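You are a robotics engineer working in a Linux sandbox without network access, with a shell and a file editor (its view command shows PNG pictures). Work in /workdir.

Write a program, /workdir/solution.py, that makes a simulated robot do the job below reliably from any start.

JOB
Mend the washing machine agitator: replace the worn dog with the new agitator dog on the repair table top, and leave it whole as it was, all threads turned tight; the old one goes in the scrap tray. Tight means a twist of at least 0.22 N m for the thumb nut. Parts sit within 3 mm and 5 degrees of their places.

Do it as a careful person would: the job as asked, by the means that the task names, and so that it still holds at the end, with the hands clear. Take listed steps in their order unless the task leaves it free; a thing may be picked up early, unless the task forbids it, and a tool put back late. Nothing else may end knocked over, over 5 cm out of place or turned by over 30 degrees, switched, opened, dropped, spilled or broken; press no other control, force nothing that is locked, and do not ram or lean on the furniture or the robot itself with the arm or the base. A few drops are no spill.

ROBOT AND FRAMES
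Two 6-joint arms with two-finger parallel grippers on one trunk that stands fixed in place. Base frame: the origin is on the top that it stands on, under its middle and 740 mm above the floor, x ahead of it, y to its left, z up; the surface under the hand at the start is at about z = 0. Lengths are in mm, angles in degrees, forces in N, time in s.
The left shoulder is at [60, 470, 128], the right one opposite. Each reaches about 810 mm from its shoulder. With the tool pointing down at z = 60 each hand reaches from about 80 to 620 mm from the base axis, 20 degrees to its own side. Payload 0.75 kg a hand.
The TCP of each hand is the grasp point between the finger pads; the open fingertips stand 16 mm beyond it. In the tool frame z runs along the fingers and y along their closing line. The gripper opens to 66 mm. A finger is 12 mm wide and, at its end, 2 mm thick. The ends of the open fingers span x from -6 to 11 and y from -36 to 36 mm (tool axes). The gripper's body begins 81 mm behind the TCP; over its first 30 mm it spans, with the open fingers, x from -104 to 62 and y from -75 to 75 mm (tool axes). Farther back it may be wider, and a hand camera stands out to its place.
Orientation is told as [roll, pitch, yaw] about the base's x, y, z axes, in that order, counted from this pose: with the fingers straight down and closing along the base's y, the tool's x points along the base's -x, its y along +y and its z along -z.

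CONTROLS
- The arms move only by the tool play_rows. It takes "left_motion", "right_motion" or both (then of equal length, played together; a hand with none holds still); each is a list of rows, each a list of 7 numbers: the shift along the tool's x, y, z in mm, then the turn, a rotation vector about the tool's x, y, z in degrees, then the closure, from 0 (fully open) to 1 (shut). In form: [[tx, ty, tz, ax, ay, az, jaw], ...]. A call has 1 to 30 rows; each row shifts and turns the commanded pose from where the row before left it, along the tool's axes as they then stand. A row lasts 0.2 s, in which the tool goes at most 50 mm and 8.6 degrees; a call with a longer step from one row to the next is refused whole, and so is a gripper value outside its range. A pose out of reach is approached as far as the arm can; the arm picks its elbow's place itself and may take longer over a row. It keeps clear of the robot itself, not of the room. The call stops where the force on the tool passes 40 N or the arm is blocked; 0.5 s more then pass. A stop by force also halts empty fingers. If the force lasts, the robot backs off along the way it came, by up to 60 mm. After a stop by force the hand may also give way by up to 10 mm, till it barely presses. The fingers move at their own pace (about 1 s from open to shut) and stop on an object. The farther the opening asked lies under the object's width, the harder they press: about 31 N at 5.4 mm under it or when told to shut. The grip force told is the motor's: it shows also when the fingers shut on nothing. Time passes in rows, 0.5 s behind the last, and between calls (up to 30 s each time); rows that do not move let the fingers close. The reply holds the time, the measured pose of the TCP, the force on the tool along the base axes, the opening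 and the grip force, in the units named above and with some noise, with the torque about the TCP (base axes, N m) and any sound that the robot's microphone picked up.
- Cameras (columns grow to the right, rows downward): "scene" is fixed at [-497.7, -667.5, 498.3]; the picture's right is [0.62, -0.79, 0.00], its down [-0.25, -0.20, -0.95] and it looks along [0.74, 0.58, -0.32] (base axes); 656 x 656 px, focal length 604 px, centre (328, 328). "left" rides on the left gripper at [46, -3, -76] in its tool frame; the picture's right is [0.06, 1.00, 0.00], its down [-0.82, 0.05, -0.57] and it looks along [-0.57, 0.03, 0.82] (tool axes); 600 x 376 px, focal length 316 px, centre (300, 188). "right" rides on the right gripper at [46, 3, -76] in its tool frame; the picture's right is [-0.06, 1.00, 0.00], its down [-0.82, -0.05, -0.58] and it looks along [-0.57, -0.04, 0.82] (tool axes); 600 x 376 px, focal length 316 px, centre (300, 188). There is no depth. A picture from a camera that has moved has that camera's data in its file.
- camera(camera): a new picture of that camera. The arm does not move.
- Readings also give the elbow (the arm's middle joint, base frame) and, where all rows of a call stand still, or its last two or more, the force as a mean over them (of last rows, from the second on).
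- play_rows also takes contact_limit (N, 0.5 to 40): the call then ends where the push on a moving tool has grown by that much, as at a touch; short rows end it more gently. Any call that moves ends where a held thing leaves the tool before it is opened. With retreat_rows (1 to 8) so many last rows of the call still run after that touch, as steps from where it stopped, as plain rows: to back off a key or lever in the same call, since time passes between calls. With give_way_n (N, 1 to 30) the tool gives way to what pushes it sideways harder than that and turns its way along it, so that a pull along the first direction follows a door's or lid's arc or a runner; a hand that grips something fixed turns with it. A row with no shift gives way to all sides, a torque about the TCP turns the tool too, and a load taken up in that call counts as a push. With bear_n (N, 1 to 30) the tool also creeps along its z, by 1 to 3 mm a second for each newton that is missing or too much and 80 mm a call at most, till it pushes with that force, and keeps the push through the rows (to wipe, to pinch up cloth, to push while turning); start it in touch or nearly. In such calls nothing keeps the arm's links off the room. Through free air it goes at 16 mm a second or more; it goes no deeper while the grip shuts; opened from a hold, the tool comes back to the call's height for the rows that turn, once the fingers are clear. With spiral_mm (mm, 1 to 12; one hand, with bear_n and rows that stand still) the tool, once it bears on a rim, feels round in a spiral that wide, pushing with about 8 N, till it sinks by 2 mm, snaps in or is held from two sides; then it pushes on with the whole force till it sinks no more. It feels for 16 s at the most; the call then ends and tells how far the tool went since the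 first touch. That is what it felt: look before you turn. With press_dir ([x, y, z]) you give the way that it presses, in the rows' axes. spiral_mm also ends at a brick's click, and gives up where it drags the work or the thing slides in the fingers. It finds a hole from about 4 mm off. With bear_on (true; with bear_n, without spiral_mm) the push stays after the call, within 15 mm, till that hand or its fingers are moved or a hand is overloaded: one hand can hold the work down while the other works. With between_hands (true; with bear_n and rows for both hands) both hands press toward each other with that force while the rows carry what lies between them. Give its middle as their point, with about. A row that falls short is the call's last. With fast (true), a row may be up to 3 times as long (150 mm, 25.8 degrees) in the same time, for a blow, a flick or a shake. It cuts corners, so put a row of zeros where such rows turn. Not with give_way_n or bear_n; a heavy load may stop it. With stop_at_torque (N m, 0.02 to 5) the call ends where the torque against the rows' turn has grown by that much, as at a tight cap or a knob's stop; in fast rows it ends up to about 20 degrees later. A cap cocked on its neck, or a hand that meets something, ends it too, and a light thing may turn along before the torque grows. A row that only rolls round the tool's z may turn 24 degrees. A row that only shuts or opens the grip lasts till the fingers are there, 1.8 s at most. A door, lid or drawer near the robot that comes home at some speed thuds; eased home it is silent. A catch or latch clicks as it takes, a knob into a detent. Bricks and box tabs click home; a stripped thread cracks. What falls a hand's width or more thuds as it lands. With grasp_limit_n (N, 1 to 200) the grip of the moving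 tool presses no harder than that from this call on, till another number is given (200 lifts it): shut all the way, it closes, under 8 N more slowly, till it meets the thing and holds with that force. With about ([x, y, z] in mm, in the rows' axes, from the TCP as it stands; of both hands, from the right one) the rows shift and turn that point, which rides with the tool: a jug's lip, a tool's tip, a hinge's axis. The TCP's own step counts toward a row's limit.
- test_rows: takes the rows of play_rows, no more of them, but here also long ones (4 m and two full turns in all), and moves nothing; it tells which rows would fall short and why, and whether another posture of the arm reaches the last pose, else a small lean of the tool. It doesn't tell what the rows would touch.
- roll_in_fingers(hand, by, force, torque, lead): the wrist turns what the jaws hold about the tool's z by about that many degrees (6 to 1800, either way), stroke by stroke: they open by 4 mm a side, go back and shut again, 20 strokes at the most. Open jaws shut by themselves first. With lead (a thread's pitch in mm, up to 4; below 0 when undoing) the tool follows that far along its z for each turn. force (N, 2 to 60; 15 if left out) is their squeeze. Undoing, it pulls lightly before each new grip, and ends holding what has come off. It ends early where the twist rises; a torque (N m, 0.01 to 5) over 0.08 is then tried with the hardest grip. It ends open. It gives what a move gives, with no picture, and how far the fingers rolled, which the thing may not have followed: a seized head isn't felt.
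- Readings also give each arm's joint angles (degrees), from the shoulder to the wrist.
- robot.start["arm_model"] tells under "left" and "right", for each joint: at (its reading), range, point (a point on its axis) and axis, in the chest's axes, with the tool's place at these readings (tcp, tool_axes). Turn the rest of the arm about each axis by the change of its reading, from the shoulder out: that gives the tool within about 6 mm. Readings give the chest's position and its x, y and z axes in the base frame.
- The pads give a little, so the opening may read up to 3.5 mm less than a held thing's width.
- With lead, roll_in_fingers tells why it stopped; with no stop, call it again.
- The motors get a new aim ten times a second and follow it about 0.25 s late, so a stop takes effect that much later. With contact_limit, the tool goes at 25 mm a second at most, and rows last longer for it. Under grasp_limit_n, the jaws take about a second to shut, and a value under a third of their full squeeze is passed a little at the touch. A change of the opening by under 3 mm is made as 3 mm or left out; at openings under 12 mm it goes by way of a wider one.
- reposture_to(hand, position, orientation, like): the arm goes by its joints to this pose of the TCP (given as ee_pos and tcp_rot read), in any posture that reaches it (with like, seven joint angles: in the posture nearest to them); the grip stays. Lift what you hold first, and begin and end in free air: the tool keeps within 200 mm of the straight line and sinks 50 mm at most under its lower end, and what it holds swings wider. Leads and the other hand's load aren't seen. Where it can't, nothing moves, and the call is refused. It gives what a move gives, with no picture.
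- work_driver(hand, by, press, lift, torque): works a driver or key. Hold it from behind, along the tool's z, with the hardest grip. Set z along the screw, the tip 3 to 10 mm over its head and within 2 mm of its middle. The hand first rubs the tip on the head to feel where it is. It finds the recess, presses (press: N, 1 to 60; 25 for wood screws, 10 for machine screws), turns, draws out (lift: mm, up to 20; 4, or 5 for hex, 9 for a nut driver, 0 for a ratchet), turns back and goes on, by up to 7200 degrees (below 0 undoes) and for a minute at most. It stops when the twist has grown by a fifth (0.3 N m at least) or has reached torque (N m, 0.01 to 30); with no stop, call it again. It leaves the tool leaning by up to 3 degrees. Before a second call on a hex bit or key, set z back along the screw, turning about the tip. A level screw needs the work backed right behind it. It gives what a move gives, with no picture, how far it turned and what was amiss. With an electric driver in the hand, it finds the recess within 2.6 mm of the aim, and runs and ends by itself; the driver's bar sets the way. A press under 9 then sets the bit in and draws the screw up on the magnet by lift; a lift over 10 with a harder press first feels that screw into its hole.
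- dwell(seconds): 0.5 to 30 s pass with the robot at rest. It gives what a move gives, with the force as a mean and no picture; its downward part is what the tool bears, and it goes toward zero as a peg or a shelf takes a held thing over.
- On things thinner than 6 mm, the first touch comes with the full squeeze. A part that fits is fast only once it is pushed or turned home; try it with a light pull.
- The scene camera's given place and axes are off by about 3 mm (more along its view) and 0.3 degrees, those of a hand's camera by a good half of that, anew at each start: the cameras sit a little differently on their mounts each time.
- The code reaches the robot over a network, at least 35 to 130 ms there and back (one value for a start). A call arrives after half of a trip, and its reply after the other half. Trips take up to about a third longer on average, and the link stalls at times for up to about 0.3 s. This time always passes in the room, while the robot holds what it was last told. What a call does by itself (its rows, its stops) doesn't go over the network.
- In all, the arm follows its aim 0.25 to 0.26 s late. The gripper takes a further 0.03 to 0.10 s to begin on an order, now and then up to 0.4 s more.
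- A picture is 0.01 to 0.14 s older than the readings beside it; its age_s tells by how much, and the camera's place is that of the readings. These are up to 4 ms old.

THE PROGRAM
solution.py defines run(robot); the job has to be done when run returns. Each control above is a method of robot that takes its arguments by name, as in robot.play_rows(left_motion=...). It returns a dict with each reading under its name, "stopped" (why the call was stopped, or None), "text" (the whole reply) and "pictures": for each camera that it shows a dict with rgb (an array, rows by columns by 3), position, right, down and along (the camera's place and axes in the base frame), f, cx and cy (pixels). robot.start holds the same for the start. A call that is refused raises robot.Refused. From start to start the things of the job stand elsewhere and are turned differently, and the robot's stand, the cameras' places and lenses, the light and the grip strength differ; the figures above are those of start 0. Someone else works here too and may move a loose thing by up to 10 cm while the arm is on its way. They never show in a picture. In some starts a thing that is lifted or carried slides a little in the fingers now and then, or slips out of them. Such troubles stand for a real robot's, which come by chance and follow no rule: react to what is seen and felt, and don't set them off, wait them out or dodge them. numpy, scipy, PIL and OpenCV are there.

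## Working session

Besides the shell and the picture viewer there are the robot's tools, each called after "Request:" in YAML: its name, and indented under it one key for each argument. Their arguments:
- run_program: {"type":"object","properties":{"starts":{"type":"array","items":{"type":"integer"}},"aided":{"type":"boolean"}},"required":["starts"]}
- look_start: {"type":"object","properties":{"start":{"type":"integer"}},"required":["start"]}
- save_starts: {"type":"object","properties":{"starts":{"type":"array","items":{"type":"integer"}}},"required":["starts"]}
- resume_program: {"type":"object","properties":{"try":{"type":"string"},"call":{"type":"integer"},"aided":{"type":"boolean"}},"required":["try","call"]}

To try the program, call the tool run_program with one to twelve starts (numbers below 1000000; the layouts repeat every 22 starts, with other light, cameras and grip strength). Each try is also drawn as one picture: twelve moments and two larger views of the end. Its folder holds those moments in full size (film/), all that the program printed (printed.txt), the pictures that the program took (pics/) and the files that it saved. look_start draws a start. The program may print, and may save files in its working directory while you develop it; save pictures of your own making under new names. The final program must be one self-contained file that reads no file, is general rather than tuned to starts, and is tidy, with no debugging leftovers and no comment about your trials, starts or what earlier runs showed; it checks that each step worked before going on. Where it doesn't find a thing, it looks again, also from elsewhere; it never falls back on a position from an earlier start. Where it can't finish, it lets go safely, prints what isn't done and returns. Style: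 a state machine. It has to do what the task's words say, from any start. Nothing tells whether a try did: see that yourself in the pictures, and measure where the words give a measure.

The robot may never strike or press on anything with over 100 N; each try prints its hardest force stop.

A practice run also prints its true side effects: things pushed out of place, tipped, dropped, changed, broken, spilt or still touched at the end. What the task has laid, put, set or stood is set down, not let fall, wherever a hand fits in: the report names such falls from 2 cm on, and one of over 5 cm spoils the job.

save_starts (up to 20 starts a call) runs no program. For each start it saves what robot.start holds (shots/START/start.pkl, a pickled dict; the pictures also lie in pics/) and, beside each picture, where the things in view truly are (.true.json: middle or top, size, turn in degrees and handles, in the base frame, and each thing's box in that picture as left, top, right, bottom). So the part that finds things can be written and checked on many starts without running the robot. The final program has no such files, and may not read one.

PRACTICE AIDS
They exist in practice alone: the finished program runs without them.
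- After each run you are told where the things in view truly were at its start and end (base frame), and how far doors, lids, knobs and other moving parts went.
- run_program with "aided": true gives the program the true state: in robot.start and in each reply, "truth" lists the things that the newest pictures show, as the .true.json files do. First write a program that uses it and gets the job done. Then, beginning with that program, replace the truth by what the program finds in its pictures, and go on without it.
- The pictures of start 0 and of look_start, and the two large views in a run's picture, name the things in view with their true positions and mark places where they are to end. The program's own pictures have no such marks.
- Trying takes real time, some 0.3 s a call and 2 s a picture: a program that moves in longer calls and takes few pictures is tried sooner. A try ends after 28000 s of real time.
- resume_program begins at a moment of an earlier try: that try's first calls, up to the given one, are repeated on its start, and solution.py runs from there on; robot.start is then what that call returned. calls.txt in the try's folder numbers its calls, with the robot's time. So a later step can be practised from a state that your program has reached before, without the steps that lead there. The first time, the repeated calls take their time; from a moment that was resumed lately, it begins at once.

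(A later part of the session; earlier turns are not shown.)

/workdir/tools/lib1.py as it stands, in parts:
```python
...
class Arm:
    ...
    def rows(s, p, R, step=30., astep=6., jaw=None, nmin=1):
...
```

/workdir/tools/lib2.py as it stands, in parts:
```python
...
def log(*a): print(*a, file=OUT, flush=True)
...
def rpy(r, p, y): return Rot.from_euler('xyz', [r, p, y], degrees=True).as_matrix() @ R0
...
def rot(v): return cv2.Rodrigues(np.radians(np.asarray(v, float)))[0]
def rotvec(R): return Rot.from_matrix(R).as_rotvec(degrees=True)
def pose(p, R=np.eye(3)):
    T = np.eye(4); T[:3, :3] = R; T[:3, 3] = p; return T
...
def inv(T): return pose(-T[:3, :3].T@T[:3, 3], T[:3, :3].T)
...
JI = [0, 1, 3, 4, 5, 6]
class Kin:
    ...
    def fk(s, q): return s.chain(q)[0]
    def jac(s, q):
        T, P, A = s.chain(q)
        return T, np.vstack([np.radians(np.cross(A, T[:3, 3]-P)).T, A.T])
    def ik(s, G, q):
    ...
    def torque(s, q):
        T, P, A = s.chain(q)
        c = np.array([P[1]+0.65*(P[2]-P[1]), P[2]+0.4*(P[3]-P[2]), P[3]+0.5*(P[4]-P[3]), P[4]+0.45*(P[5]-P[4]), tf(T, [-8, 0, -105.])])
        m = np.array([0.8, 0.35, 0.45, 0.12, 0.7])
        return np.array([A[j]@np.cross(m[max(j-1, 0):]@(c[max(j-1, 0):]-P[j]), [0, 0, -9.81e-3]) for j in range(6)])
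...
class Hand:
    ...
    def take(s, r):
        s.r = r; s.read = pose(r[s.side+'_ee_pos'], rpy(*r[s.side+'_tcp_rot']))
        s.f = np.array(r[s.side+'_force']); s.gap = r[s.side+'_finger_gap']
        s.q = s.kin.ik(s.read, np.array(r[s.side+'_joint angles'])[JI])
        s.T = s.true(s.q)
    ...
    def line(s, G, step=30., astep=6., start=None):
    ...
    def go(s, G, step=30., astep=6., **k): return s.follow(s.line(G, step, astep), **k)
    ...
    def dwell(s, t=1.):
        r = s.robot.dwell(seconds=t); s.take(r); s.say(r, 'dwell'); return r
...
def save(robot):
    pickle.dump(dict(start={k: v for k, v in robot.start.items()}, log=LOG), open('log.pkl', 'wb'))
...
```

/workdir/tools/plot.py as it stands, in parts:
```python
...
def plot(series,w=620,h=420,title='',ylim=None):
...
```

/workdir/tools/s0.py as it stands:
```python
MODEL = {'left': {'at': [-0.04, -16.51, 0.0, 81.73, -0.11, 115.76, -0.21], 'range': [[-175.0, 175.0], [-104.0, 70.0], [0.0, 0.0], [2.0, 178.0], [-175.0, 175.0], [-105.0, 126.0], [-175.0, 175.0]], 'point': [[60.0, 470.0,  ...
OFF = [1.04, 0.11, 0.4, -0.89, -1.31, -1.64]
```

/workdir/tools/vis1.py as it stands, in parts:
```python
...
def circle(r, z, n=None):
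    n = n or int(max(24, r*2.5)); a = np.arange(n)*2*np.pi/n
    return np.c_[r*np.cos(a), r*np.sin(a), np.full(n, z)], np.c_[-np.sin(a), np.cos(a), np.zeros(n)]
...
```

View /workdir/tmp/m.png

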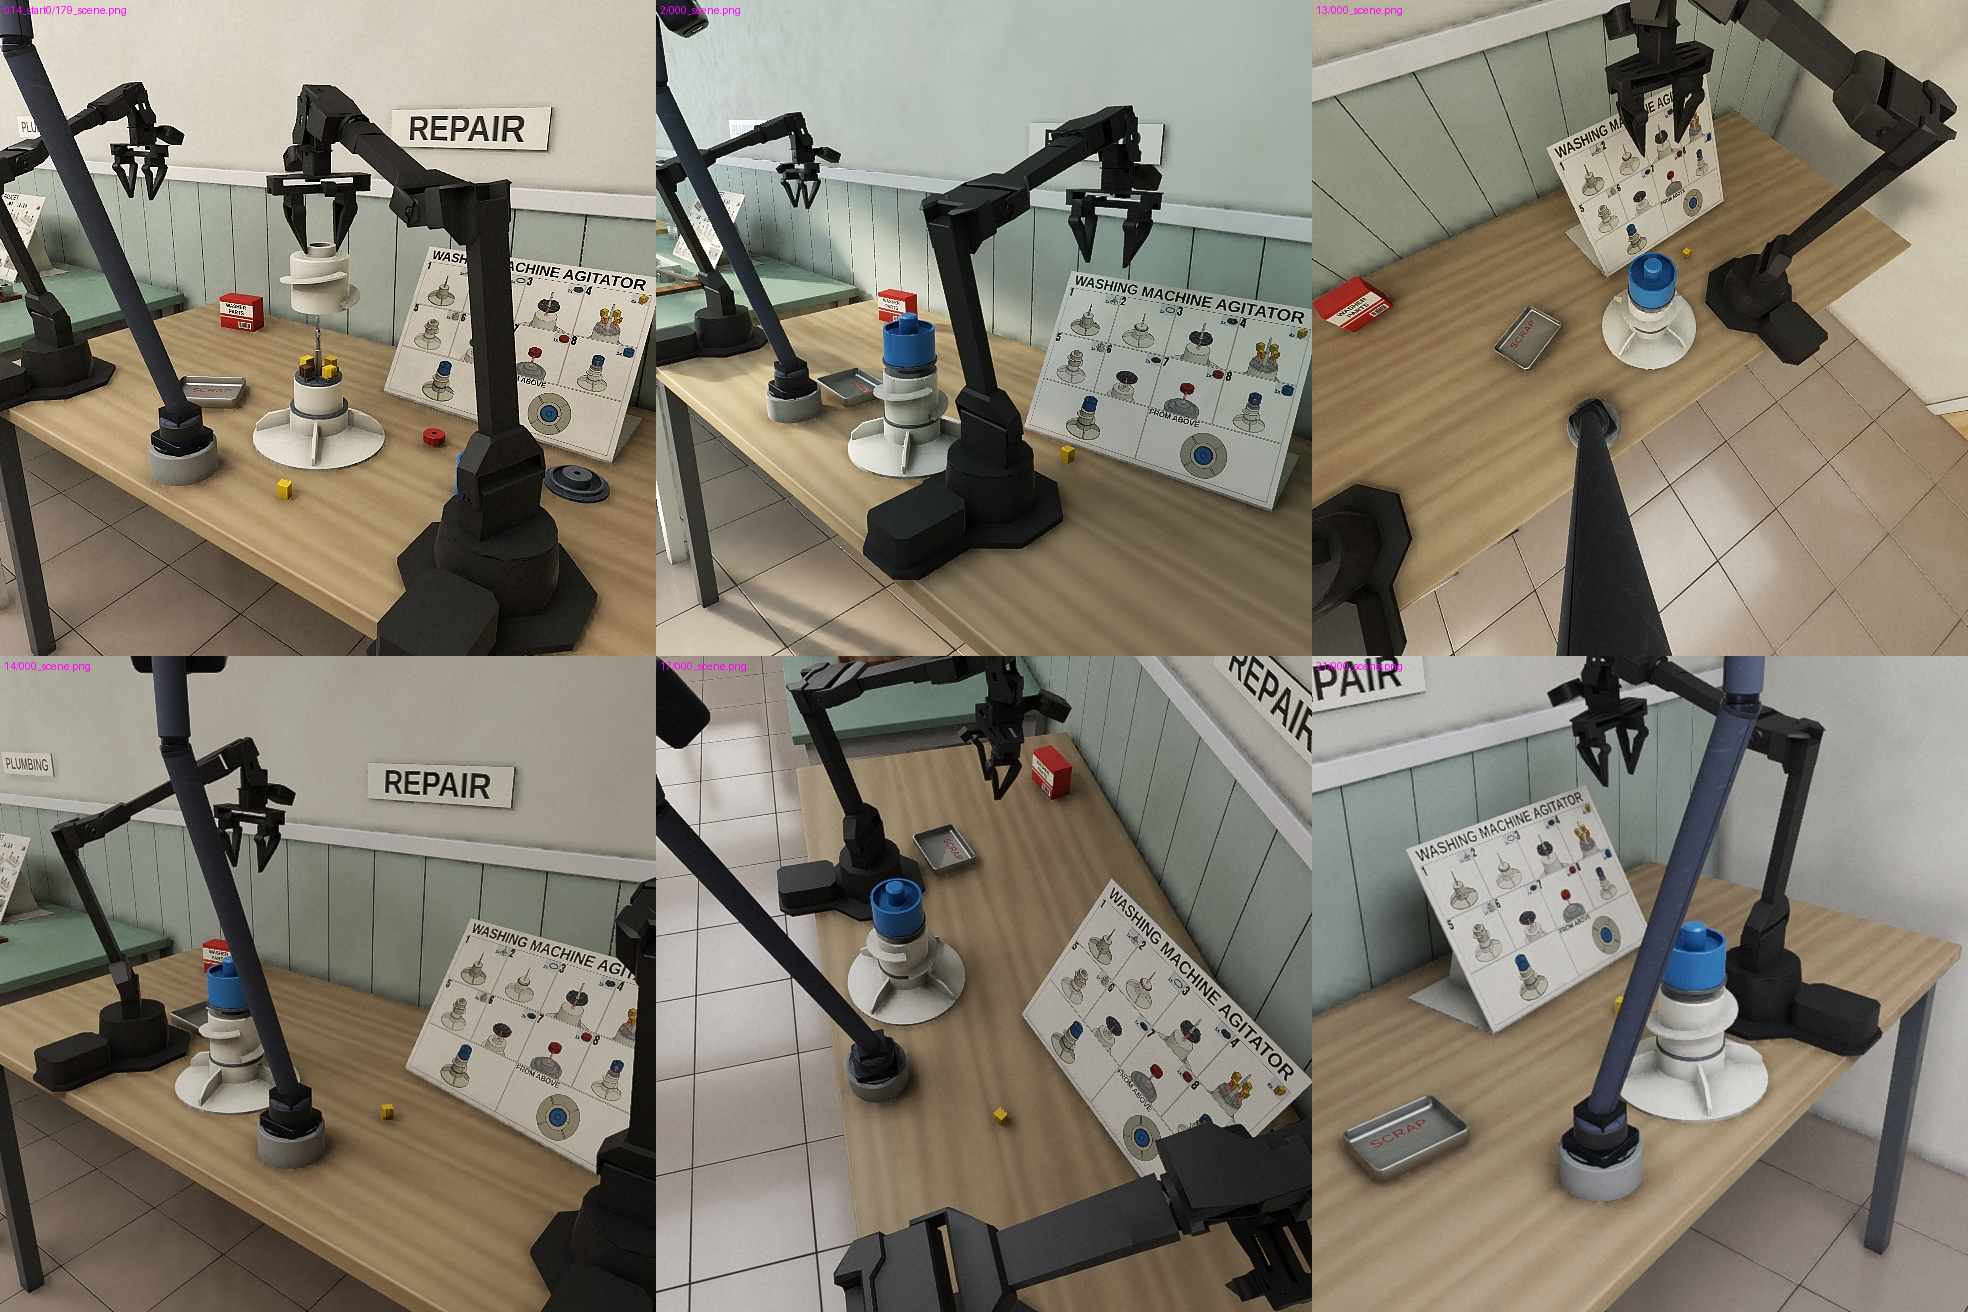

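```bash
cd /workdir && cat > tools/e11.py <<'E'
def run(robot):
    rng = np.random.default_rng(1); D = []
    H = {s: Hand(robot, s) for s in ('left', 'right')}
    C = {s: pose(H[s].read[:3, 3], rpy(0, 0, 0)) for s in H}
    def rec(r, n): D.append(dict(n=n, C={s: C[s].copy() for s in H}, r={k: v for k, v in r.items() if k not in ('pictures', 'truth')}))
    rec(robot.start, 0)
    for it in range(170):
        big = it % 6 == 0; G = {}
        for s in H:
            sg = 1 if s == 'right' else -1
            if big:
                b = np.radians(rng.uniform(0, 50)); rad = rng.uniform(230, 430)
                p = np.array([60+rad*np.cos(b), sg*(-470+rad*np.sin(b)), rng.uniform(290, 330)])
                G[s] = pose(p, rpy(rng.uniform(-12, 12), rng.uniform(-12, 5), sg*np.degrees(b)+rng.uniform(-70, 70)))
            else:
                a = np.exp(rng.uniform(np.log(0.3), np.log(8)))
                G[s] = pose(C[s][:3, 3]+rng.normal(0, a, 3), rot(rng.normal(0, a/5, 3))@C[s][:3, :3])
        n = max(int(np.ceil(max(np.linalg.norm(G[s][:3, 3]-C[s][:3, 3])/25, np.linalg.norm(rotvec(G[s][:3, :3]@C[s][:3, :3].T))/7))) for s in H)
        hold = int(rng.choice([0, 2, 5])); M = {}
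        for s in H:
            A = C[s].copy(); rv = rotvec(G[s][:3, :3]@A[:3, :3].T); rows = []
            for t in np.arange(1, n+1)/n:
                N = pose(A[:3, 3]+t*(G[s][:3, 3]-A[:3, 3]), rot(rv*t)@A[:3, :3]); d = inv(C[s])@N; C[s] = N
                rows.append([*map(float, d[:3, 3]), *map(float, rotvec(d[:3, :3])), 0.])
            M[s+'_motion'] = (rows+[[0.]*7]*hold)[:30]
        r = robot.play_rows(**M); rec(r, (n, hold))
        if r['stopped'] or 'reach' in r['text']: log(it, r['text']); break
        if it % 17 == 3: rec(robot.dwell(seconds=5), (0, 25))
    pickle.dump(dict(D=D, model=robot.start['arm_model']), open('D.pkl', 'wb'))
E
cat tools/lib2.py tools/e11.py > solution.py
```

```text
(no output)
```

Request:
run_program:
  starts: [0,9,18]
  aided: true

```text
start 0: the program ran to its end; ended at 319 s after 180 calls; force stops 0; side effects: none; picture: runs/015_start0/film.png
truly, at the start (base frame, mm): agitator base middle [199.0, -99.0, 105.0], turned -104.0 degrees; thrust ring middle [199.0, -99.0, 57.0], turned -104.0 degrees; agitator dog middle [39.0, -170.0, 11.0], turned 13.0 degrees; auger sleeve middle [199.0, -99.0, 108.0], turned -104.0 degrees; retainer plate middle [199.0, -99.0, 166.0], turned -104.0 degrees; softener cup middle [199.0, -99.0, 198.0], turned -104.0 degrees; scrap top [191.0, 164.0, 4.0], turned -56.0 degrees; leaflet middle [507.0, -301.0, 133.0], turned -91.0 degrees; washer parts box middle [530.0, 420.0, 40.0], turned -78.0 degrees
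truly, at the end (base frame, mm): agitator base middle [199.0, -99.0, 105.0], turned -104.0 degrees; thrust ring middle [199.0, -99.0, 57.0], turned -104.0 degrees; agitator dog middle [39.0, -170.0, 11.0], turned 13.0 degrees; auger sleeve middle [199.0, -99.0, 108.0], turned -104.0 degrees; retainer plate middle [199.0, -99.0, 166.0], turned -104.0 degrees; softener cup middle [199.0, -99.0, 198.0], turned -104.0 degrees; scrap top [191.0, 164.0, 4.0], turned -56.0 degrees; washer parts box middle [530.0, 420.0, 40.0], turned -78.0 degrees; leaflet middle [507.0, -301.0, 133.0], turned -91.0 degrees; scrap tray middle [191.0, 164.0, 11.0], turned -56.0 degrees

start 9: the program ran to its end; ended at 324 s after 180 calls; force stops 0; side effects: none; picture: runs/015_start9/film.png
truly, at the start (base frame, mm): agitator base middle [197.0, -115.0, 105.0], turned -95.0 degrees; thrust ring middle [197.0, -115.0, 57.0], turned -95.0 degrees; agitator dog middle [200.0, -362.0, 11.0], turned -146.0 degrees; auger sleeve middle [197.0, -115.0, 108.0], turned -95.0 degrees; retainer plate middle [197.0, -115.0, 166.0], turned -95.0 degrees; softener cup middle [197.0, -115.0, 198.0], turned -95.0 degrees; scrap top [212.0, 225.0, 4.0], turned -107.0 degrees; leaflet middle [443.0, -407.0, 133.0], turned -87.0 degrees; washer parts box middle [530.0, 420.0, 40.0], turned -78.0 degrees; scrap tray middle [212.0, 225.0, 11.0], turned -107.0 degrees
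truly, at the end (base frame, mm): agitator base middle [197.0, -115.0, 105.0], turned -95.0 degrees; thrust ring middle [197.0, -115.0, 57.0], turned -95.0 degrees; agitator dog middle [200.0, -362.0, 11.0], turned -146.0 degrees; auger sleeve middle [197.0, -115.0, 108.0], turned -95.0 degrees; retainer plate middle [197.0, -115.0, 166.0], turned -95.0 degrees; softener cup middle [197.0, -115.0, 198.0], turned -95.0 degrees; scrap top [212.0, 225.0, 4.0], turned -107.0 degrees; washer parts box middle [530.0, 420.0, 40.0], turned -78.0 degrees; leaflet middle [443.0, -407.0, 133.0], turned -87.0 degrees; scrap tray middle [212.0, 225.0, 11.0], turned -107.0 degrees

start 18: the program ran to its end; ended at 311 s after 180 calls; force stops 0; side effects: none; picture: runs/015_start18/film.png
truly, at the start (base frame, mm): agitator base middle [211.0, -142.0, 105.0], turned -57.0 degrees; thrust ring middle [211.0, -142.0, 57.0], turned -57.0 degrees; agitator dog middle [19.0, -205.0, 11.0], turned 105.0 degrees; auger sleeve middle [211.0, -142.0, 108.0], turned -57.0 degrees; retainer plate middle [211.0, -142.0, 166.0], turned -57.0 degrees; softener cup middle [211.0, -142.0, 198.0], turned -57.0 degrees; scrap top [299.0, 141.0, 4.0], turned -84.0 degrees; leaflet middle [525.0, -411.0, 133.0], turned -87.0 degrees; washer parts box middle [530.0, 420.0, 40.0], turned -78.0 degrees
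truly, at the end (base frame, mm): agitator base middle [211.0, -142.0, 105.0], turned -57.0 degrees; thrust ring middle [211.0, -142.0, 57.0], turned -57.0 degrees; agitator dog middle [19.0, -205.0, 11.0], turned 105.0 degrees; auger sleeve middle [211.0, -142.0, 108.0], turned -57.0 degrees; retainer plate middle [211.0, -142.0, 166.0], turned -57.0 degrees; softener cup middle [211.0, -142.0, 198.0], turned -57.0 degrees; scrap top [299.0, 141.0, 4.0], turned -84.0 degrees; washer parts box middle [530.0, 420.0, 40.0], turned -78.0 degrees; scrap tray middle [299.0, 141.0, 11.0], turned -84.0 degrees; leaflet middle [525.0, -411.0, 133.0], turned -87.0 degrees
```

```bash
cd /workdir && cat > tmp/id.py <<'E'
import sys; sys.path.insert(0,'tools')
from lib2 import *
import cv2
ims=[]; ims2=[]; ALL={}
def scat(x,y,xr,yr,t,c=None):
    im=np.full((220,310,3),255,'uint8')
    cv2.line(im,(0,110),(310,110),(200,200,200)); cv2.line(im,(155,0),(155,220),(200,200,200))
    for i,(a,b) in enumerate(zip(x,y)): cv2.circle(im,(int(155+a/xr*150),int(110-b/yr*105)),2,(0,0,0) if c is None else c[i],-1)
    cv2.putText(im,t+f' x{xr} y{yr}',(3,12),0,0.4,(0,0,255)); cv2.rectangle(im,(0,0),(309,219),(0,0,0)); return im
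for st in (0,9,18):
    d=pickle.load(open(f'runs/015_start{st}/D.pkl','rb'))
    for s in ('left','right'):
        k=Kin(d['model'][s]); Q=[];Cq=[];Tau=[];G=[];N=[]
        for e in d['D']:
            r=e['r']; q=k.ik(pose(r[s+'_ee_pos'],rpy(*r[s+'_tcp_rot'])),np.array(r[s+'_joint angles'])[JI]); c=k.ik(e['C'][s],q)
            T,Jm=k.jac(q); tau=np.degrees(Jm[:3].T@r[s+'_force'])/1000+Jm[3:].T@r[s+'_torque']
            Q.append(q);Cq.append(c);Tau.append(tau);G.append(k.torque(q));N.append(e['n'] or (0,0))
        Q,Cq,Tau,G,N=map(np.array,(Q,Cq,Tau,G,N)); ALL[st,s]=(Q,Cq,Tau,G,N,k,[e['C'][s] for e in d['D']])
        e=Cq-Q; dq=np.diff(Q,axis=0,prepend=Q[:1]); col=[{0:(0,0,255),2:(0,150,0),5:(255,0,0),25:(0,0,0)}[n[1]] for n in N]
        ims.append(np.hstack([scat(np.sign(dq[:,j])*np.log10(1+np.abs(dq[:,j])/0.05),e[:,j]-np.median(e[:,j]),3,1,f'{st}{s[0]} j{j+1} m{np.median(e[:,j]):.2f}',col) for j in range(6)]))
        ims2.append(np.hstack([scat(e[:,j]-np.median(e[:,j]),Tau[:,j],1,[2,4,3,.5,.5,.3][j],f'{st}{s[0]} j{j+1}',col) for j in range(6)]))
cv2.imwrite('tmp/m.png',np.vstack(ims)); cv2.imwrite('tmp/m2.png',np.vstack(ims2)); pickle.dump(ALL,open('tmp/id.pkl','wb'))
E
python tmp/id.py
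```

```text
(no output)
```

View /workdir/tmp/m.png

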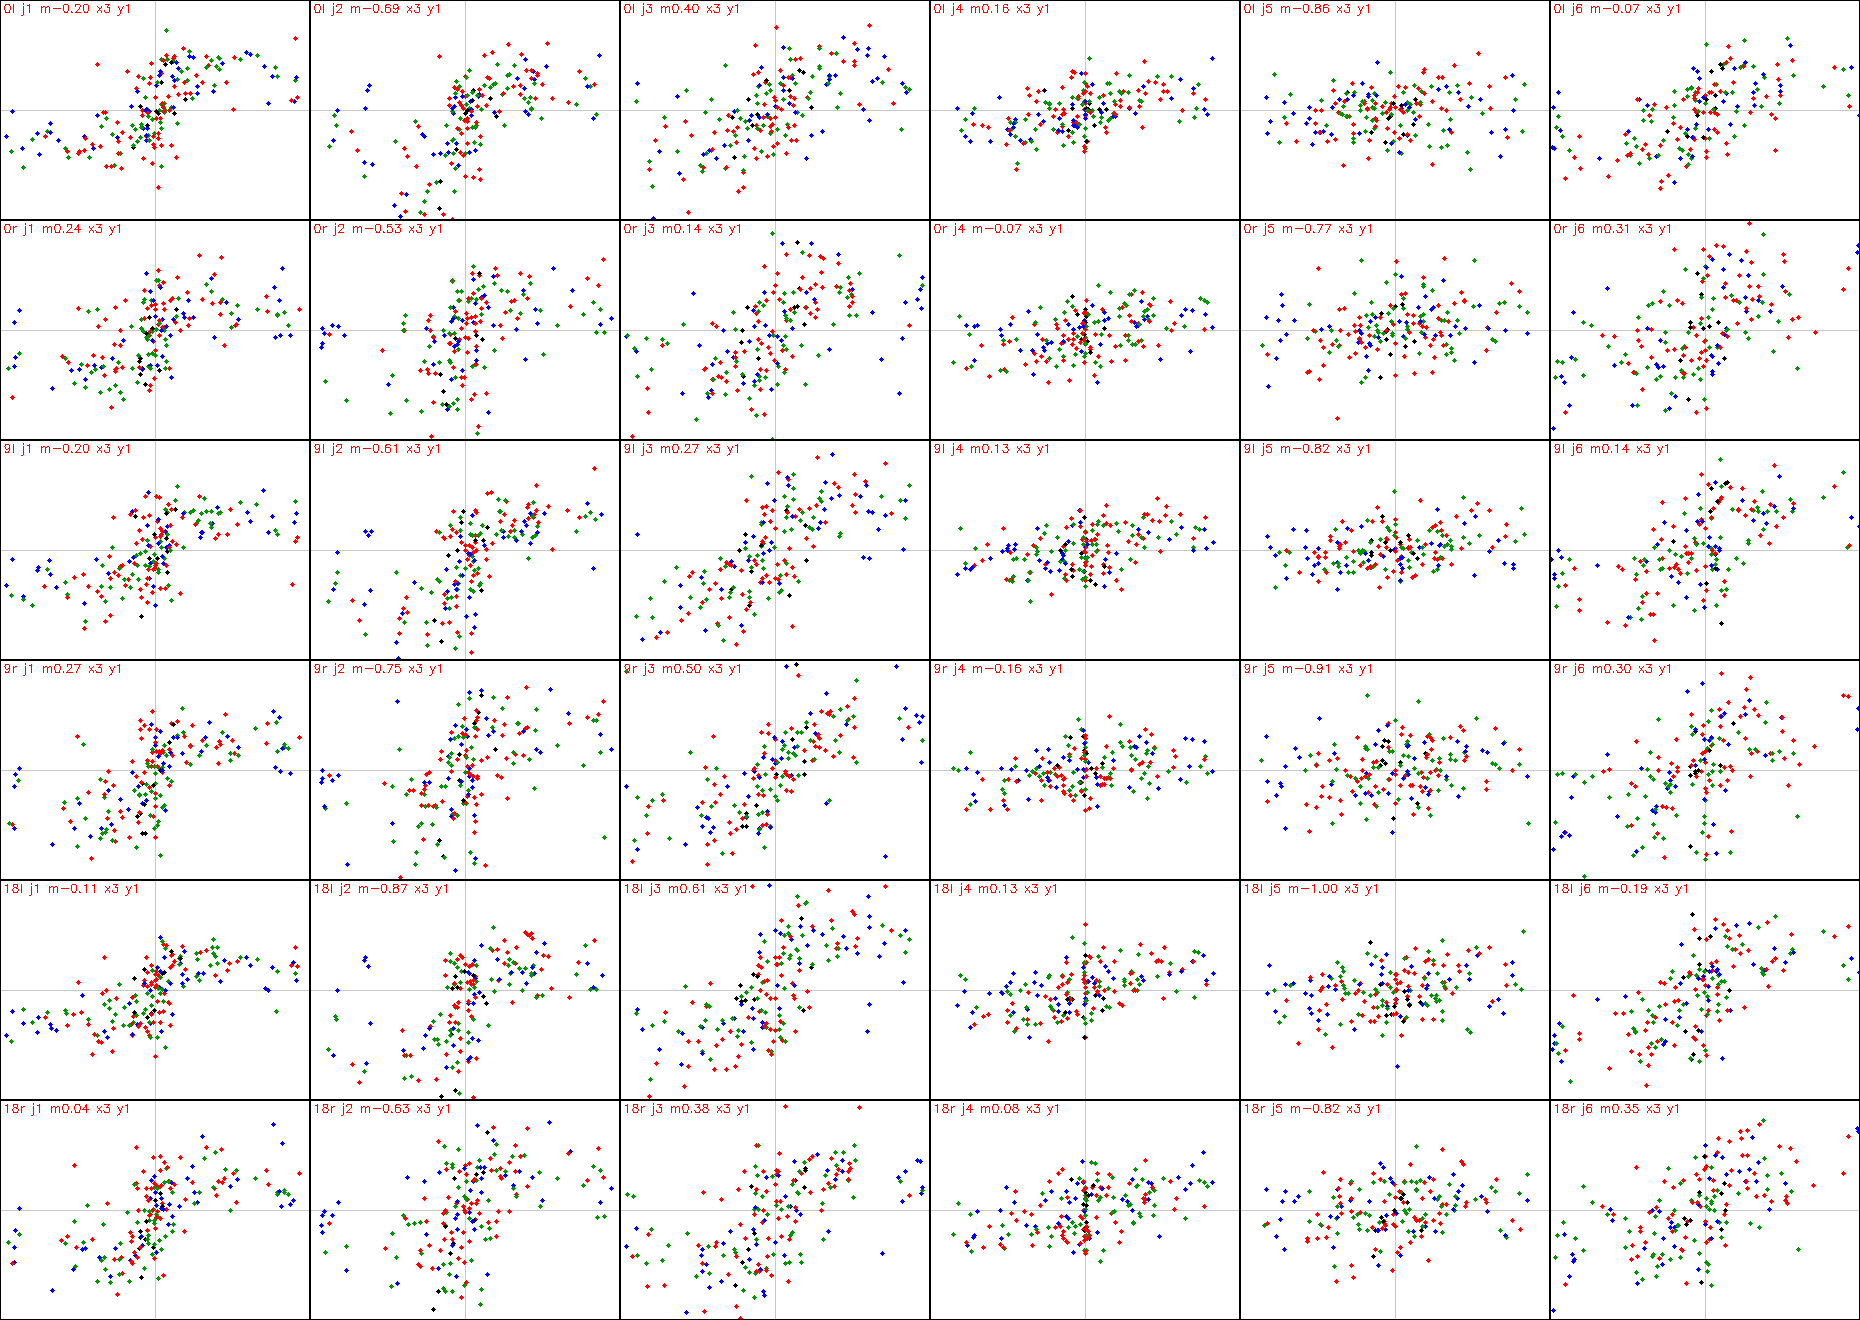

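View /workdir/tmp/m2.png

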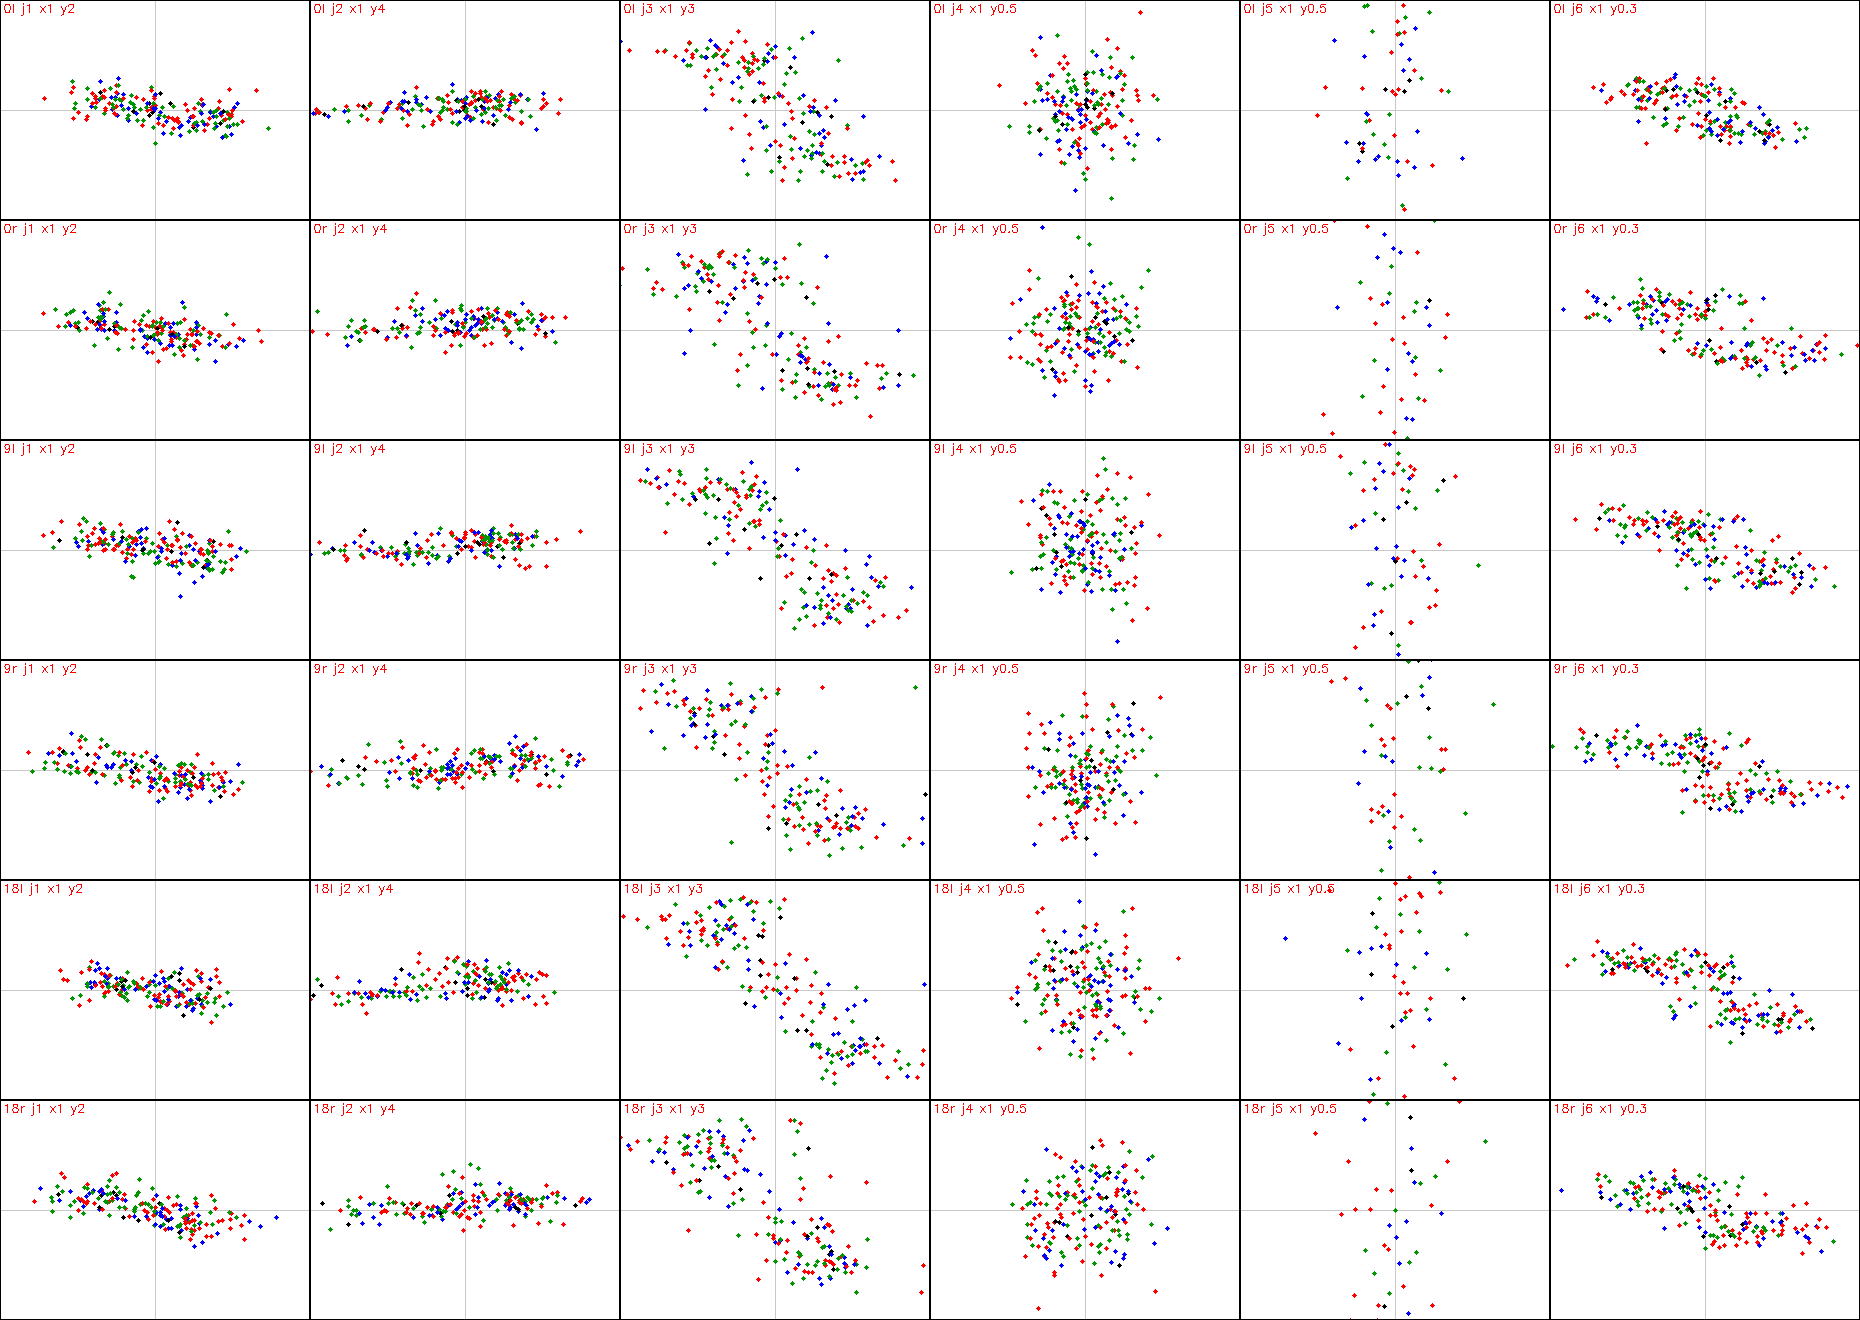

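```bash
cd /workdir && cat tools/plot.py | head -20; cat > tmp/id2.py <<'E'
import sys; sys.path.insert(0,'tools')
from lib2 import *
A=pickle.load(open('tmp/id.pkl','rb'))
Q,Cq,Tau,G,N,k,C=A[0,'right']
for i in range(0,44):
    print(i,N[i],'dc',(Cq[i]-Cq[i-1]).round(2),'dq',(Q[i]-Q[i-1]).round(2),'e',(Cq[i]-Q[i]).round(2))
E
python tmp/id2.py
```

```text
import numpy as np, cv2
COL=[(200,0,0),(0,150,0),(0,0,220),(200,120,0),(150,0,150),(0,150,150),(0,0,0)]
def plot(series,w=620,h=420,title='',ylim=None):
    im=np.full((h,w,3),255,'uint8'); X=np.concatenate([s[0] for s in series]); Y=np.concatenate([s[1] for s in series])
    x0,x1,y0,y1=X.min(),X.max(),*(ylim or (Y.min(),Y.max()))
    P=lambda x,y:(int(45+(x-x0)/(x1-x0+1e-9)*(w-55)),int(h-25-(y-y0)/(y1-y0+1e-9)*(h-45)))
    def ticks(a,b):
        s=10**np.floor(np.log10((b-a)/4+1e-9)); s*=[1,2,5,10][int(np.searchsorted([2,4,8],(b-a)/4/s))]; return np.arange(np.ceil(a/s)*s,b+1e-9,s)
    for y in ticks(y0,y1): cv2.line(im,P(x0,y),P(x1,y),(220,220,220)); cv2.putText(im,f'{y:.3g}' if abs(y)>1e-9 else '0',(2,P(x0,y)[1]+4),0,0.4,(0,0,0))
    for x in ticks(x0,x1): cv2.line(im,P(x,y0),P(x,y1),(220,220,220)); cv2.putText(im,f'{x:.4g}' if abs(x)>1e-9 else '0',(P(x,y0)[0]-10,h-8),0,0.4,(0,0,0))
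    for k,(x,y) in enumerate(series):
        p=[P(a,b) for a,b in zip(x,y)]; cv2.polylines(im,[np.array(p)],False,COL[k%7],1,cv2.LINE_AA)
        for a in p: cv2.circle(im,a,2,COL[k%7],-1)
    cv2.putText(im,title,(50,14),0,0.5,(0,0,0)); return im
0 [0 0] dc [-12.45  -3.37  -5.35   3.03  13.94  73.  ] dq [-12.13  -3.05  -5.88   3.05  14.06  73.1 ] e [ 0.04 -0.6   0.56 -0.06 -0.9   0.12]
1 [10  5] dc [ 13.18   7.35   4.06 -11.76 -10.53 -36.66] dq [ 13.05   6.91   4.31 -11.79 -10.75 -36.41] e [ 0.17 -0.15  0.31 -0.03 -0.68 -0.13]
2 [1 0] dc [ 2.06  1.04 -1.49 -2.37  1.36  1.32] dq [ 1.94  0.91 -0.85 -1.95  1.18  0.55] e [ 0.28 -0.02 -0.33 -0.44 -0.5   0.63]
3 [1 0] dc [-1.1  -0.25  2.21  0.39 -1.87  0.96] dq [-0.31 -0.02  1.52 -0.08 -1.5   1.03] e [-0.5  -0.25  0.36  0.03 -0.87  0.55]
4 [1 2] dc [-0.53  0.32 -0.77  0.14  0.99 -0.12] dq [-0.87  0.22 -0.24  0.33  0.93  0.01] e [-0.16 -0.16 -0.17 -0.16 -0.81  0.43]
5 [ 0 25] dc [-0.  0. -0. -0.  0. -0.] dq [-0.04  0.02 -0.19 -0.01  0.07  0.04] e [-0.12 -0.18  0.02 -0.15 -0.88  0.38]
6 [1 0] dc [ 0.05 -1.2   1.17 -0.63 -1.54  0.03] dq [ 0.05 -0.16  0.36 -0.22 -1.31 -0.01] e [-0.12 -1.22  0.83 -0.56 -1.11  0.42]
7 [1 2] dc [ 2.17  0.46 -0.32 -2.23  0.56  0.56] dq [ 1.65 -0.17  0.16 -2.35  0.13  0.54] e [ 0.4  -0.59  0.35 -0.45 -0.69  0.44]
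8 [8 5] dc [-32.9  -22.58  20.79  18.13  -9.98 -21.16] dq [-32.82 -22.68  20.74  17.73  -9.8  -21.19] e [ 0.31 -0.49  0.4  -0.05 -0.87  0.47]
9 [1 2] dc [-0.51 -0.41 -0.32 -0.01  0.52 -0.56] dq [-0.64 -0.21 -0.    0.06  0.64 -0.63] e [ 0.44 -0.69  0.08 -0.11 -0.99  0.55]
10 [1 0] dc [-1.63  0.72  0.42  0.75 -0.18 -1.04] dq [-1.09  0.02  0.16  0.37 -0.59 -0.54] e [-0.1   0.01  0.35  0.28 -0.57  0.04]
11 [1 0] dc [ 0.29 -1.29  1.63 -0.41 -1.17  0.95] dq [-0.26 -0.74  1.46 -0.04 -0.83  0.4 ] e [ 0.46 -0.53  0.52 -0.1  -0.91  0.6 ]
12 [1 5] dc [ 0.3  -0.13  0.14 -0.18 -0.08  0.3 ] dq [-0.02 -0.08  0.16 -0.01 -0.19  0.27] e [ 0.78 -0.58  0.5  -0.27 -0.81  0.62]
13 [1 0] dc [ 0.14  0.18 -0.53 -0.02  0.2   0.17] dq [ 0.4   0.02 -0.04 -0.1   0.11  0.38] e [ 0.53 -0.41  0.01 -0.2  -0.71  0.41]
14 [20  5] dc [ -2.91  42.48 -46.81  -1.3   22.54  87.22] dq [ -2.25  42.49 -46.88  -1.49  22.64  87.14] e [-0.14 -0.42  0.08 -0.01 -0.81  0.49]
15 [1 0] dc [ 1.51  0.61 -1.53 -1.71  1.47  2.14] dq [ 0.99  0.44 -1.22 -1.54  1.15  1.95] e [ 0.39 -0.25 -0.23 -0.18 -0.49  0.68]
16 [1 0] dc [-0.1  -0.38  0.73  0.26 -0.56  0.04] dq [ 0.02 -0.01 -0.   -0.   -0.2   0.13] e [ 0.26 -0.62  0.5   0.09 -0.86  0.59]
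17 [1 2] dc [-0.01  0.03 -0.11 -0.03  0.08  0.05] dq [ 0.   -0.03  0.08  0.04 -0.14  0.02] e [ 0.25 -0.56  0.31  0.02 -0.63  0.61]
18 [1 5] dc [ 0.64 -0.66  0.87 -0.54  0.42  0.85] dq [ 0.72  0.1   0.22 -0.63  0.61  0.98] e [ 0.17 -1.31  0.96  0.11 -0.82  0.48]
19 [1 2] dc [ 0.02 -0.02  0.05  0.01 -0.01  0.07] dq [ 0.03 -0.09  0.13 -0.04 -0.06  0.33] e [ 0.16 -1.24  0.88  0.16 -0.77  0.23]
20 [18  5] dc [ 16.18 -34.66  42.14  12.64 -18.22 -54.7 ] dq [ 16.14 -35.38  42.68  12.72 -18.33 -53.84] e [ 0.19 -0.52  0.34  0.08 -0.66 -0.63]
21 [1 0] dc [ 0.2   0.08 -0.08 -0.1   0.1   0.13] dq [ 0.08 -0.02  0.03 -0.   -0.01 -0.02] e [ 0.32 -0.42  0.23 -0.02 -0.54 -0.48]
22 [1 5] dc [-1.74 -0.03 -1.28  0.91  2.45 -1.28] dq [-1.2  -0.01 -0.86  0.83  2.45 -1.35] e [-0.23 -0.44 -0.19  0.06 -0.54 -0.41]
23 [ 0 25] dc [ 0.  0. -0. -0.  0. -0.] dq [-0.05 -0.03 -0.06 -0.02  0.   -0.06] e [-0.18 -0.41 -0.14  0.08 -0.55 -0.35]
24 [1 0] dc [-0.04  0.04 -0.13  0.02  0.13 -0.08] dq [-0.    0.   -0.02  0.    0.02  0.  ] e [-0.22 -0.37 -0.25  0.1  -0.43 -0.43]
25 [1 2] dc [ 0.21 -0.06  0.04 -0.07 -0.05  0.21] dq [-0.02 -0.03  0.01  0.03  0.14 -0.08] e [ 0.01 -0.4  -0.21  0.   -0.63 -0.14]
26 [1 0] dc [ 0.42 -0.34  0.44  1.08  0.28  2.72] dq [-0.02 -0.2  -0.07  0.91  0.31  2.34] e [ 0.45 -0.54  0.3   0.18 -0.66  0.24]
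27 [5 2] dc [ 19.49  18.85 -18.76 -21.85  -0.23   3.23] dq [ 19.53  18.58 -18.53 -21.3    0.1    3.53] e [ 0.41 -0.27  0.06 -0.38 -1.   -0.05]
28 [1 2] dc [ 0.05  0.49 -0.18  0.02 -0.37 -0.53] dq [ 0.08  0.6  -0.26 -0.11 -0.14 -0.42] e [ 0.37 -0.38  0.14 -0.25 -1.22 -0.17]
29 [1 5] dc [ 0.17 -2.29  2.1   0.15 -0.96 -0.16] dq [ 0.14 -1.62  1.71 -0.03 -1.42 -0.29] e [ 0.4  -1.05  0.52 -0.06 -0.77 -0.04]
30 [1 2] dc [ 0.24  0.04 -0.21 -0.08  0.19  0.25] dq [ 0.1  -0.03  0.03  0.   -0.    0.  ] e [ 0.55 -0.98  0.28 -0.14 -0.57  0.21]
31 [1 5] dc [-0.64 -0.06 -0.07  0.23 -0.1  -0.84] dq [ 0.01 -0.04  0.06  0.07  0.14 -0.2 ] e [-0.1  -1.    0.15  0.02 -0.81 -0.44]
32 [1 0] dc [-0.3   0.27 -0.2  -0.04 -0.27 -0.66] dq [-0.27  0.01 -0.02  0.1  -0.15 -0.84] e [-0.13 -0.74 -0.03 -0.12 -0.94 -0.26]
33 [8 5] dc [ -5.79 -16.56  17.75   7.16  -8.86 -25.59] dq [ -5.6  -16.8   17.66   6.92  -9.36 -25.43] e [-0.32 -0.5   0.06  0.12 -0.44 -0.41]
34 [1 2] dc [-0.27  0.06 -0.07  0.28  0.1  -0.31] dq [-0.17 -0.02  0.03  0.04 -0.02 -0.26] e [-0.42 -0.42 -0.04  0.36 -0.32 -0.46]
35 [1 2] dc [-0.13  0.24 -0.19  0.24 -0.13 -0.02] dq [-0.2  -0.02  0.03  0.33  0.02 -0.18] e [-0.35 -0.17 -0.26  0.27 -0.47 -0.3 ]
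36 [1 0] dc [-0.03  0.2  -0.22  0.14  0.08  0.18] dq [-0.25  0.05 -0.05  0.34  0.03 -0.23] e [-0.13 -0.01 -0.43  0.07 -0.42  0.12]
37 [1 5] dc [-0.52 -0.15  0.52  0.44 -0.12 -0.54] dq [-0.54  0.06 -0.08  0.54  0.28 -0.41] e [-0.11 -0.22  0.17 -0.03 -0.82 -0.01]
38 [1 2] dc [-0.01 -0.04 -0.06 -0.01  0.19 -0.06] dq [-0.02 -0.02  0.03  0.   -0.02 -0.02] e [-0.1  -0.25  0.07 -0.04 -0.61 -0.05]
39 [8 0] dc [-35.68  14.2  -17.45  -1.3   10.94   8.29] dq [-35.39  13.99 -16.72  -1.38  10.66   7.95] e [-0.4  -0.04 -0.65  0.05 -0.33  0.28]
40 [1 2] dc [-1.1  -1.84  2.73  0.92 -0.6   0.93] dq [-1.19 -0.69  1.44  0.83 -0.05  1.1 ] e [-0.3  -1.2   0.64  0.13 -0.88  0.11]
41 [ 0 25] dc [ 0.  0. -0.  0.  0.  0.] dq [-0.03 -0.08  0.11  0.   -0.02  0.07] e [-0.28 -1.11  0.53  0.13 -0.86  0.03]
42 [1 5] dc [ 2.09  0.4  -0.94 -1.31  0.88  0.3 ] dq [ 1.31 -0.03 -0.29 -0.92  0.75  0.07] e [ 0.51 -0.68 -0.12 -0.26 -0.74  0.26]
43 [1 0] dc [-0.14  0.08 -0.17  0.11  0.15 -0.06] dq [ 0.    0.01 -0.05 -0.    0.04 -0.  ] e [ 0.37 -0.61 -0.24 -0.15 -0.62  0.2 ]
```

```bash
cd /workdir && cat > tools/e6.py <<'E'
def run(robot):
    h = Hand(robot, 'right', MODEL, OFF); R = rpy(0, 0, 60)
    h.go(pose([230, -210, 270], R), free=False); h.dwell(3)
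    c0 = h.cmd.copy(); q0 = h.q.copy(); D = []
    def step(c, hold=0, n=1):
        N = h.kin.fk(c0+c); d = inv(h.kin.fk(h.cmd))@N; h.cmd = c0+c
        r = robot.play_rows(right_motion=[[*map(float, d[:3, 3]/n), *map(float, rotvec(d[:3, :3])/n), 0.]]*n+[[0.]*7]*hold); h.take(r)
        D.append(np.r_[r['t'], c*np.ones(6), h.q-q0, h.f, r['right_torque']])
    for i in range(15): step(0.)
    for i in range(15): step(0.001*(i % 2))
    for i in range(10): step(0.001*(i % 2), 10)
    seq = list(np.arange(0, 1.25, 0.1))+[1.2]*3+list(np.arange(1.1, -1.25, -0.1))+[-1.2]*3+list(np.arange(-1.1, 0.55, 0.1))
    for c in seq: step(c)
    for i in range(10): step(-1., 2); step(1., 2)
    for i in range(10): r = robot.dwell(seconds=3); h.take(r); D.append(np.r_[r['t'], np.ones(6), h.q-q0, h.f, r['right_torque']])
    np.save('D.npy', D)
E
cat tools/lib2.py tools/s0.py tools/e6.py > solution.py
```

```text
(no output)
```

Request:
run_program:
  starts: [0]
  aided: true

```text
start 0: the program ran to its end; ended at 167 s after 132 calls; force stops 0; side effects: none; picture: runs/016_start0/film.png
truly, at the start (base frame, mm): agitator base middle [199.0, -99.0, 105.0], turned -104.0 degrees; thrust ring middle [199.0, -99.0, 57.0], turned -104.0 degrees; agitator dog middle [39.0, -170.0, 11.0], turned 13.0 degrees; auger sleeve middle [199.0, -99.0, 108.0], turned -104.0 degrees; retainer plate middle [199.0, -99.0, 166.0], turned -104.0 degrees; softener cup middle [199.0, -99.0, 198.0], turned -104.0 degrees; scrap top [191.0, 164.0, 4.0], turned -56.0 degrees; leaflet middle [507.0, -301.0, 133.0], turned -91.0 degrees; washer parts box middle [530.0, 420.0, 40.0], turned -78.0 degrees
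truly, at the end (base frame, mm): agitator base middle [199.0, -99.0, 105.0], turned -104.0 degrees; thrust ring middle [199.0, -99.0, 57.0], turned -104.0 degrees; agitator dog middle [39.0, -170.0, 11.0], turned 13.0 degrees; auger sleeve middle [199.0, -99.0, 108.0], turned -104.0 degrees; retainer plate middle [199.0, -99.0, 166.0], turned -104.0 degrees; softener cup middle [199.0, -99.0, 198.0], turned -104.0 degrees; scrap top [191.0, 164.0, 4.0], turned -56.0 degrees; leaflet middle [507.0, -301.0, 133.0], turned -91.0 degrees; washer parts box middle [530.0, 420.0, 40.0], turned -78.0 degrees
```

```bash
cd /workdir && cat > tmp/q.py <<'E'
import sys; sys.path.insert(0,'tools')
from plot import *
D=np.load('runs/016_start0/D.npy'); n=np.arange(len(D))
ims=[plot([(n,D[:,1+j]),(n,D[:,7+j])],w=900,h=330,title=f'j{j+1}') for j in range(6)]
cv2.imwrite('tmp/m.png',np.vstack([np.hstack(ims[i:i+2]) for i in (0,2,4)]))
E
python tmp/q.py
```

```text
(no output)
```

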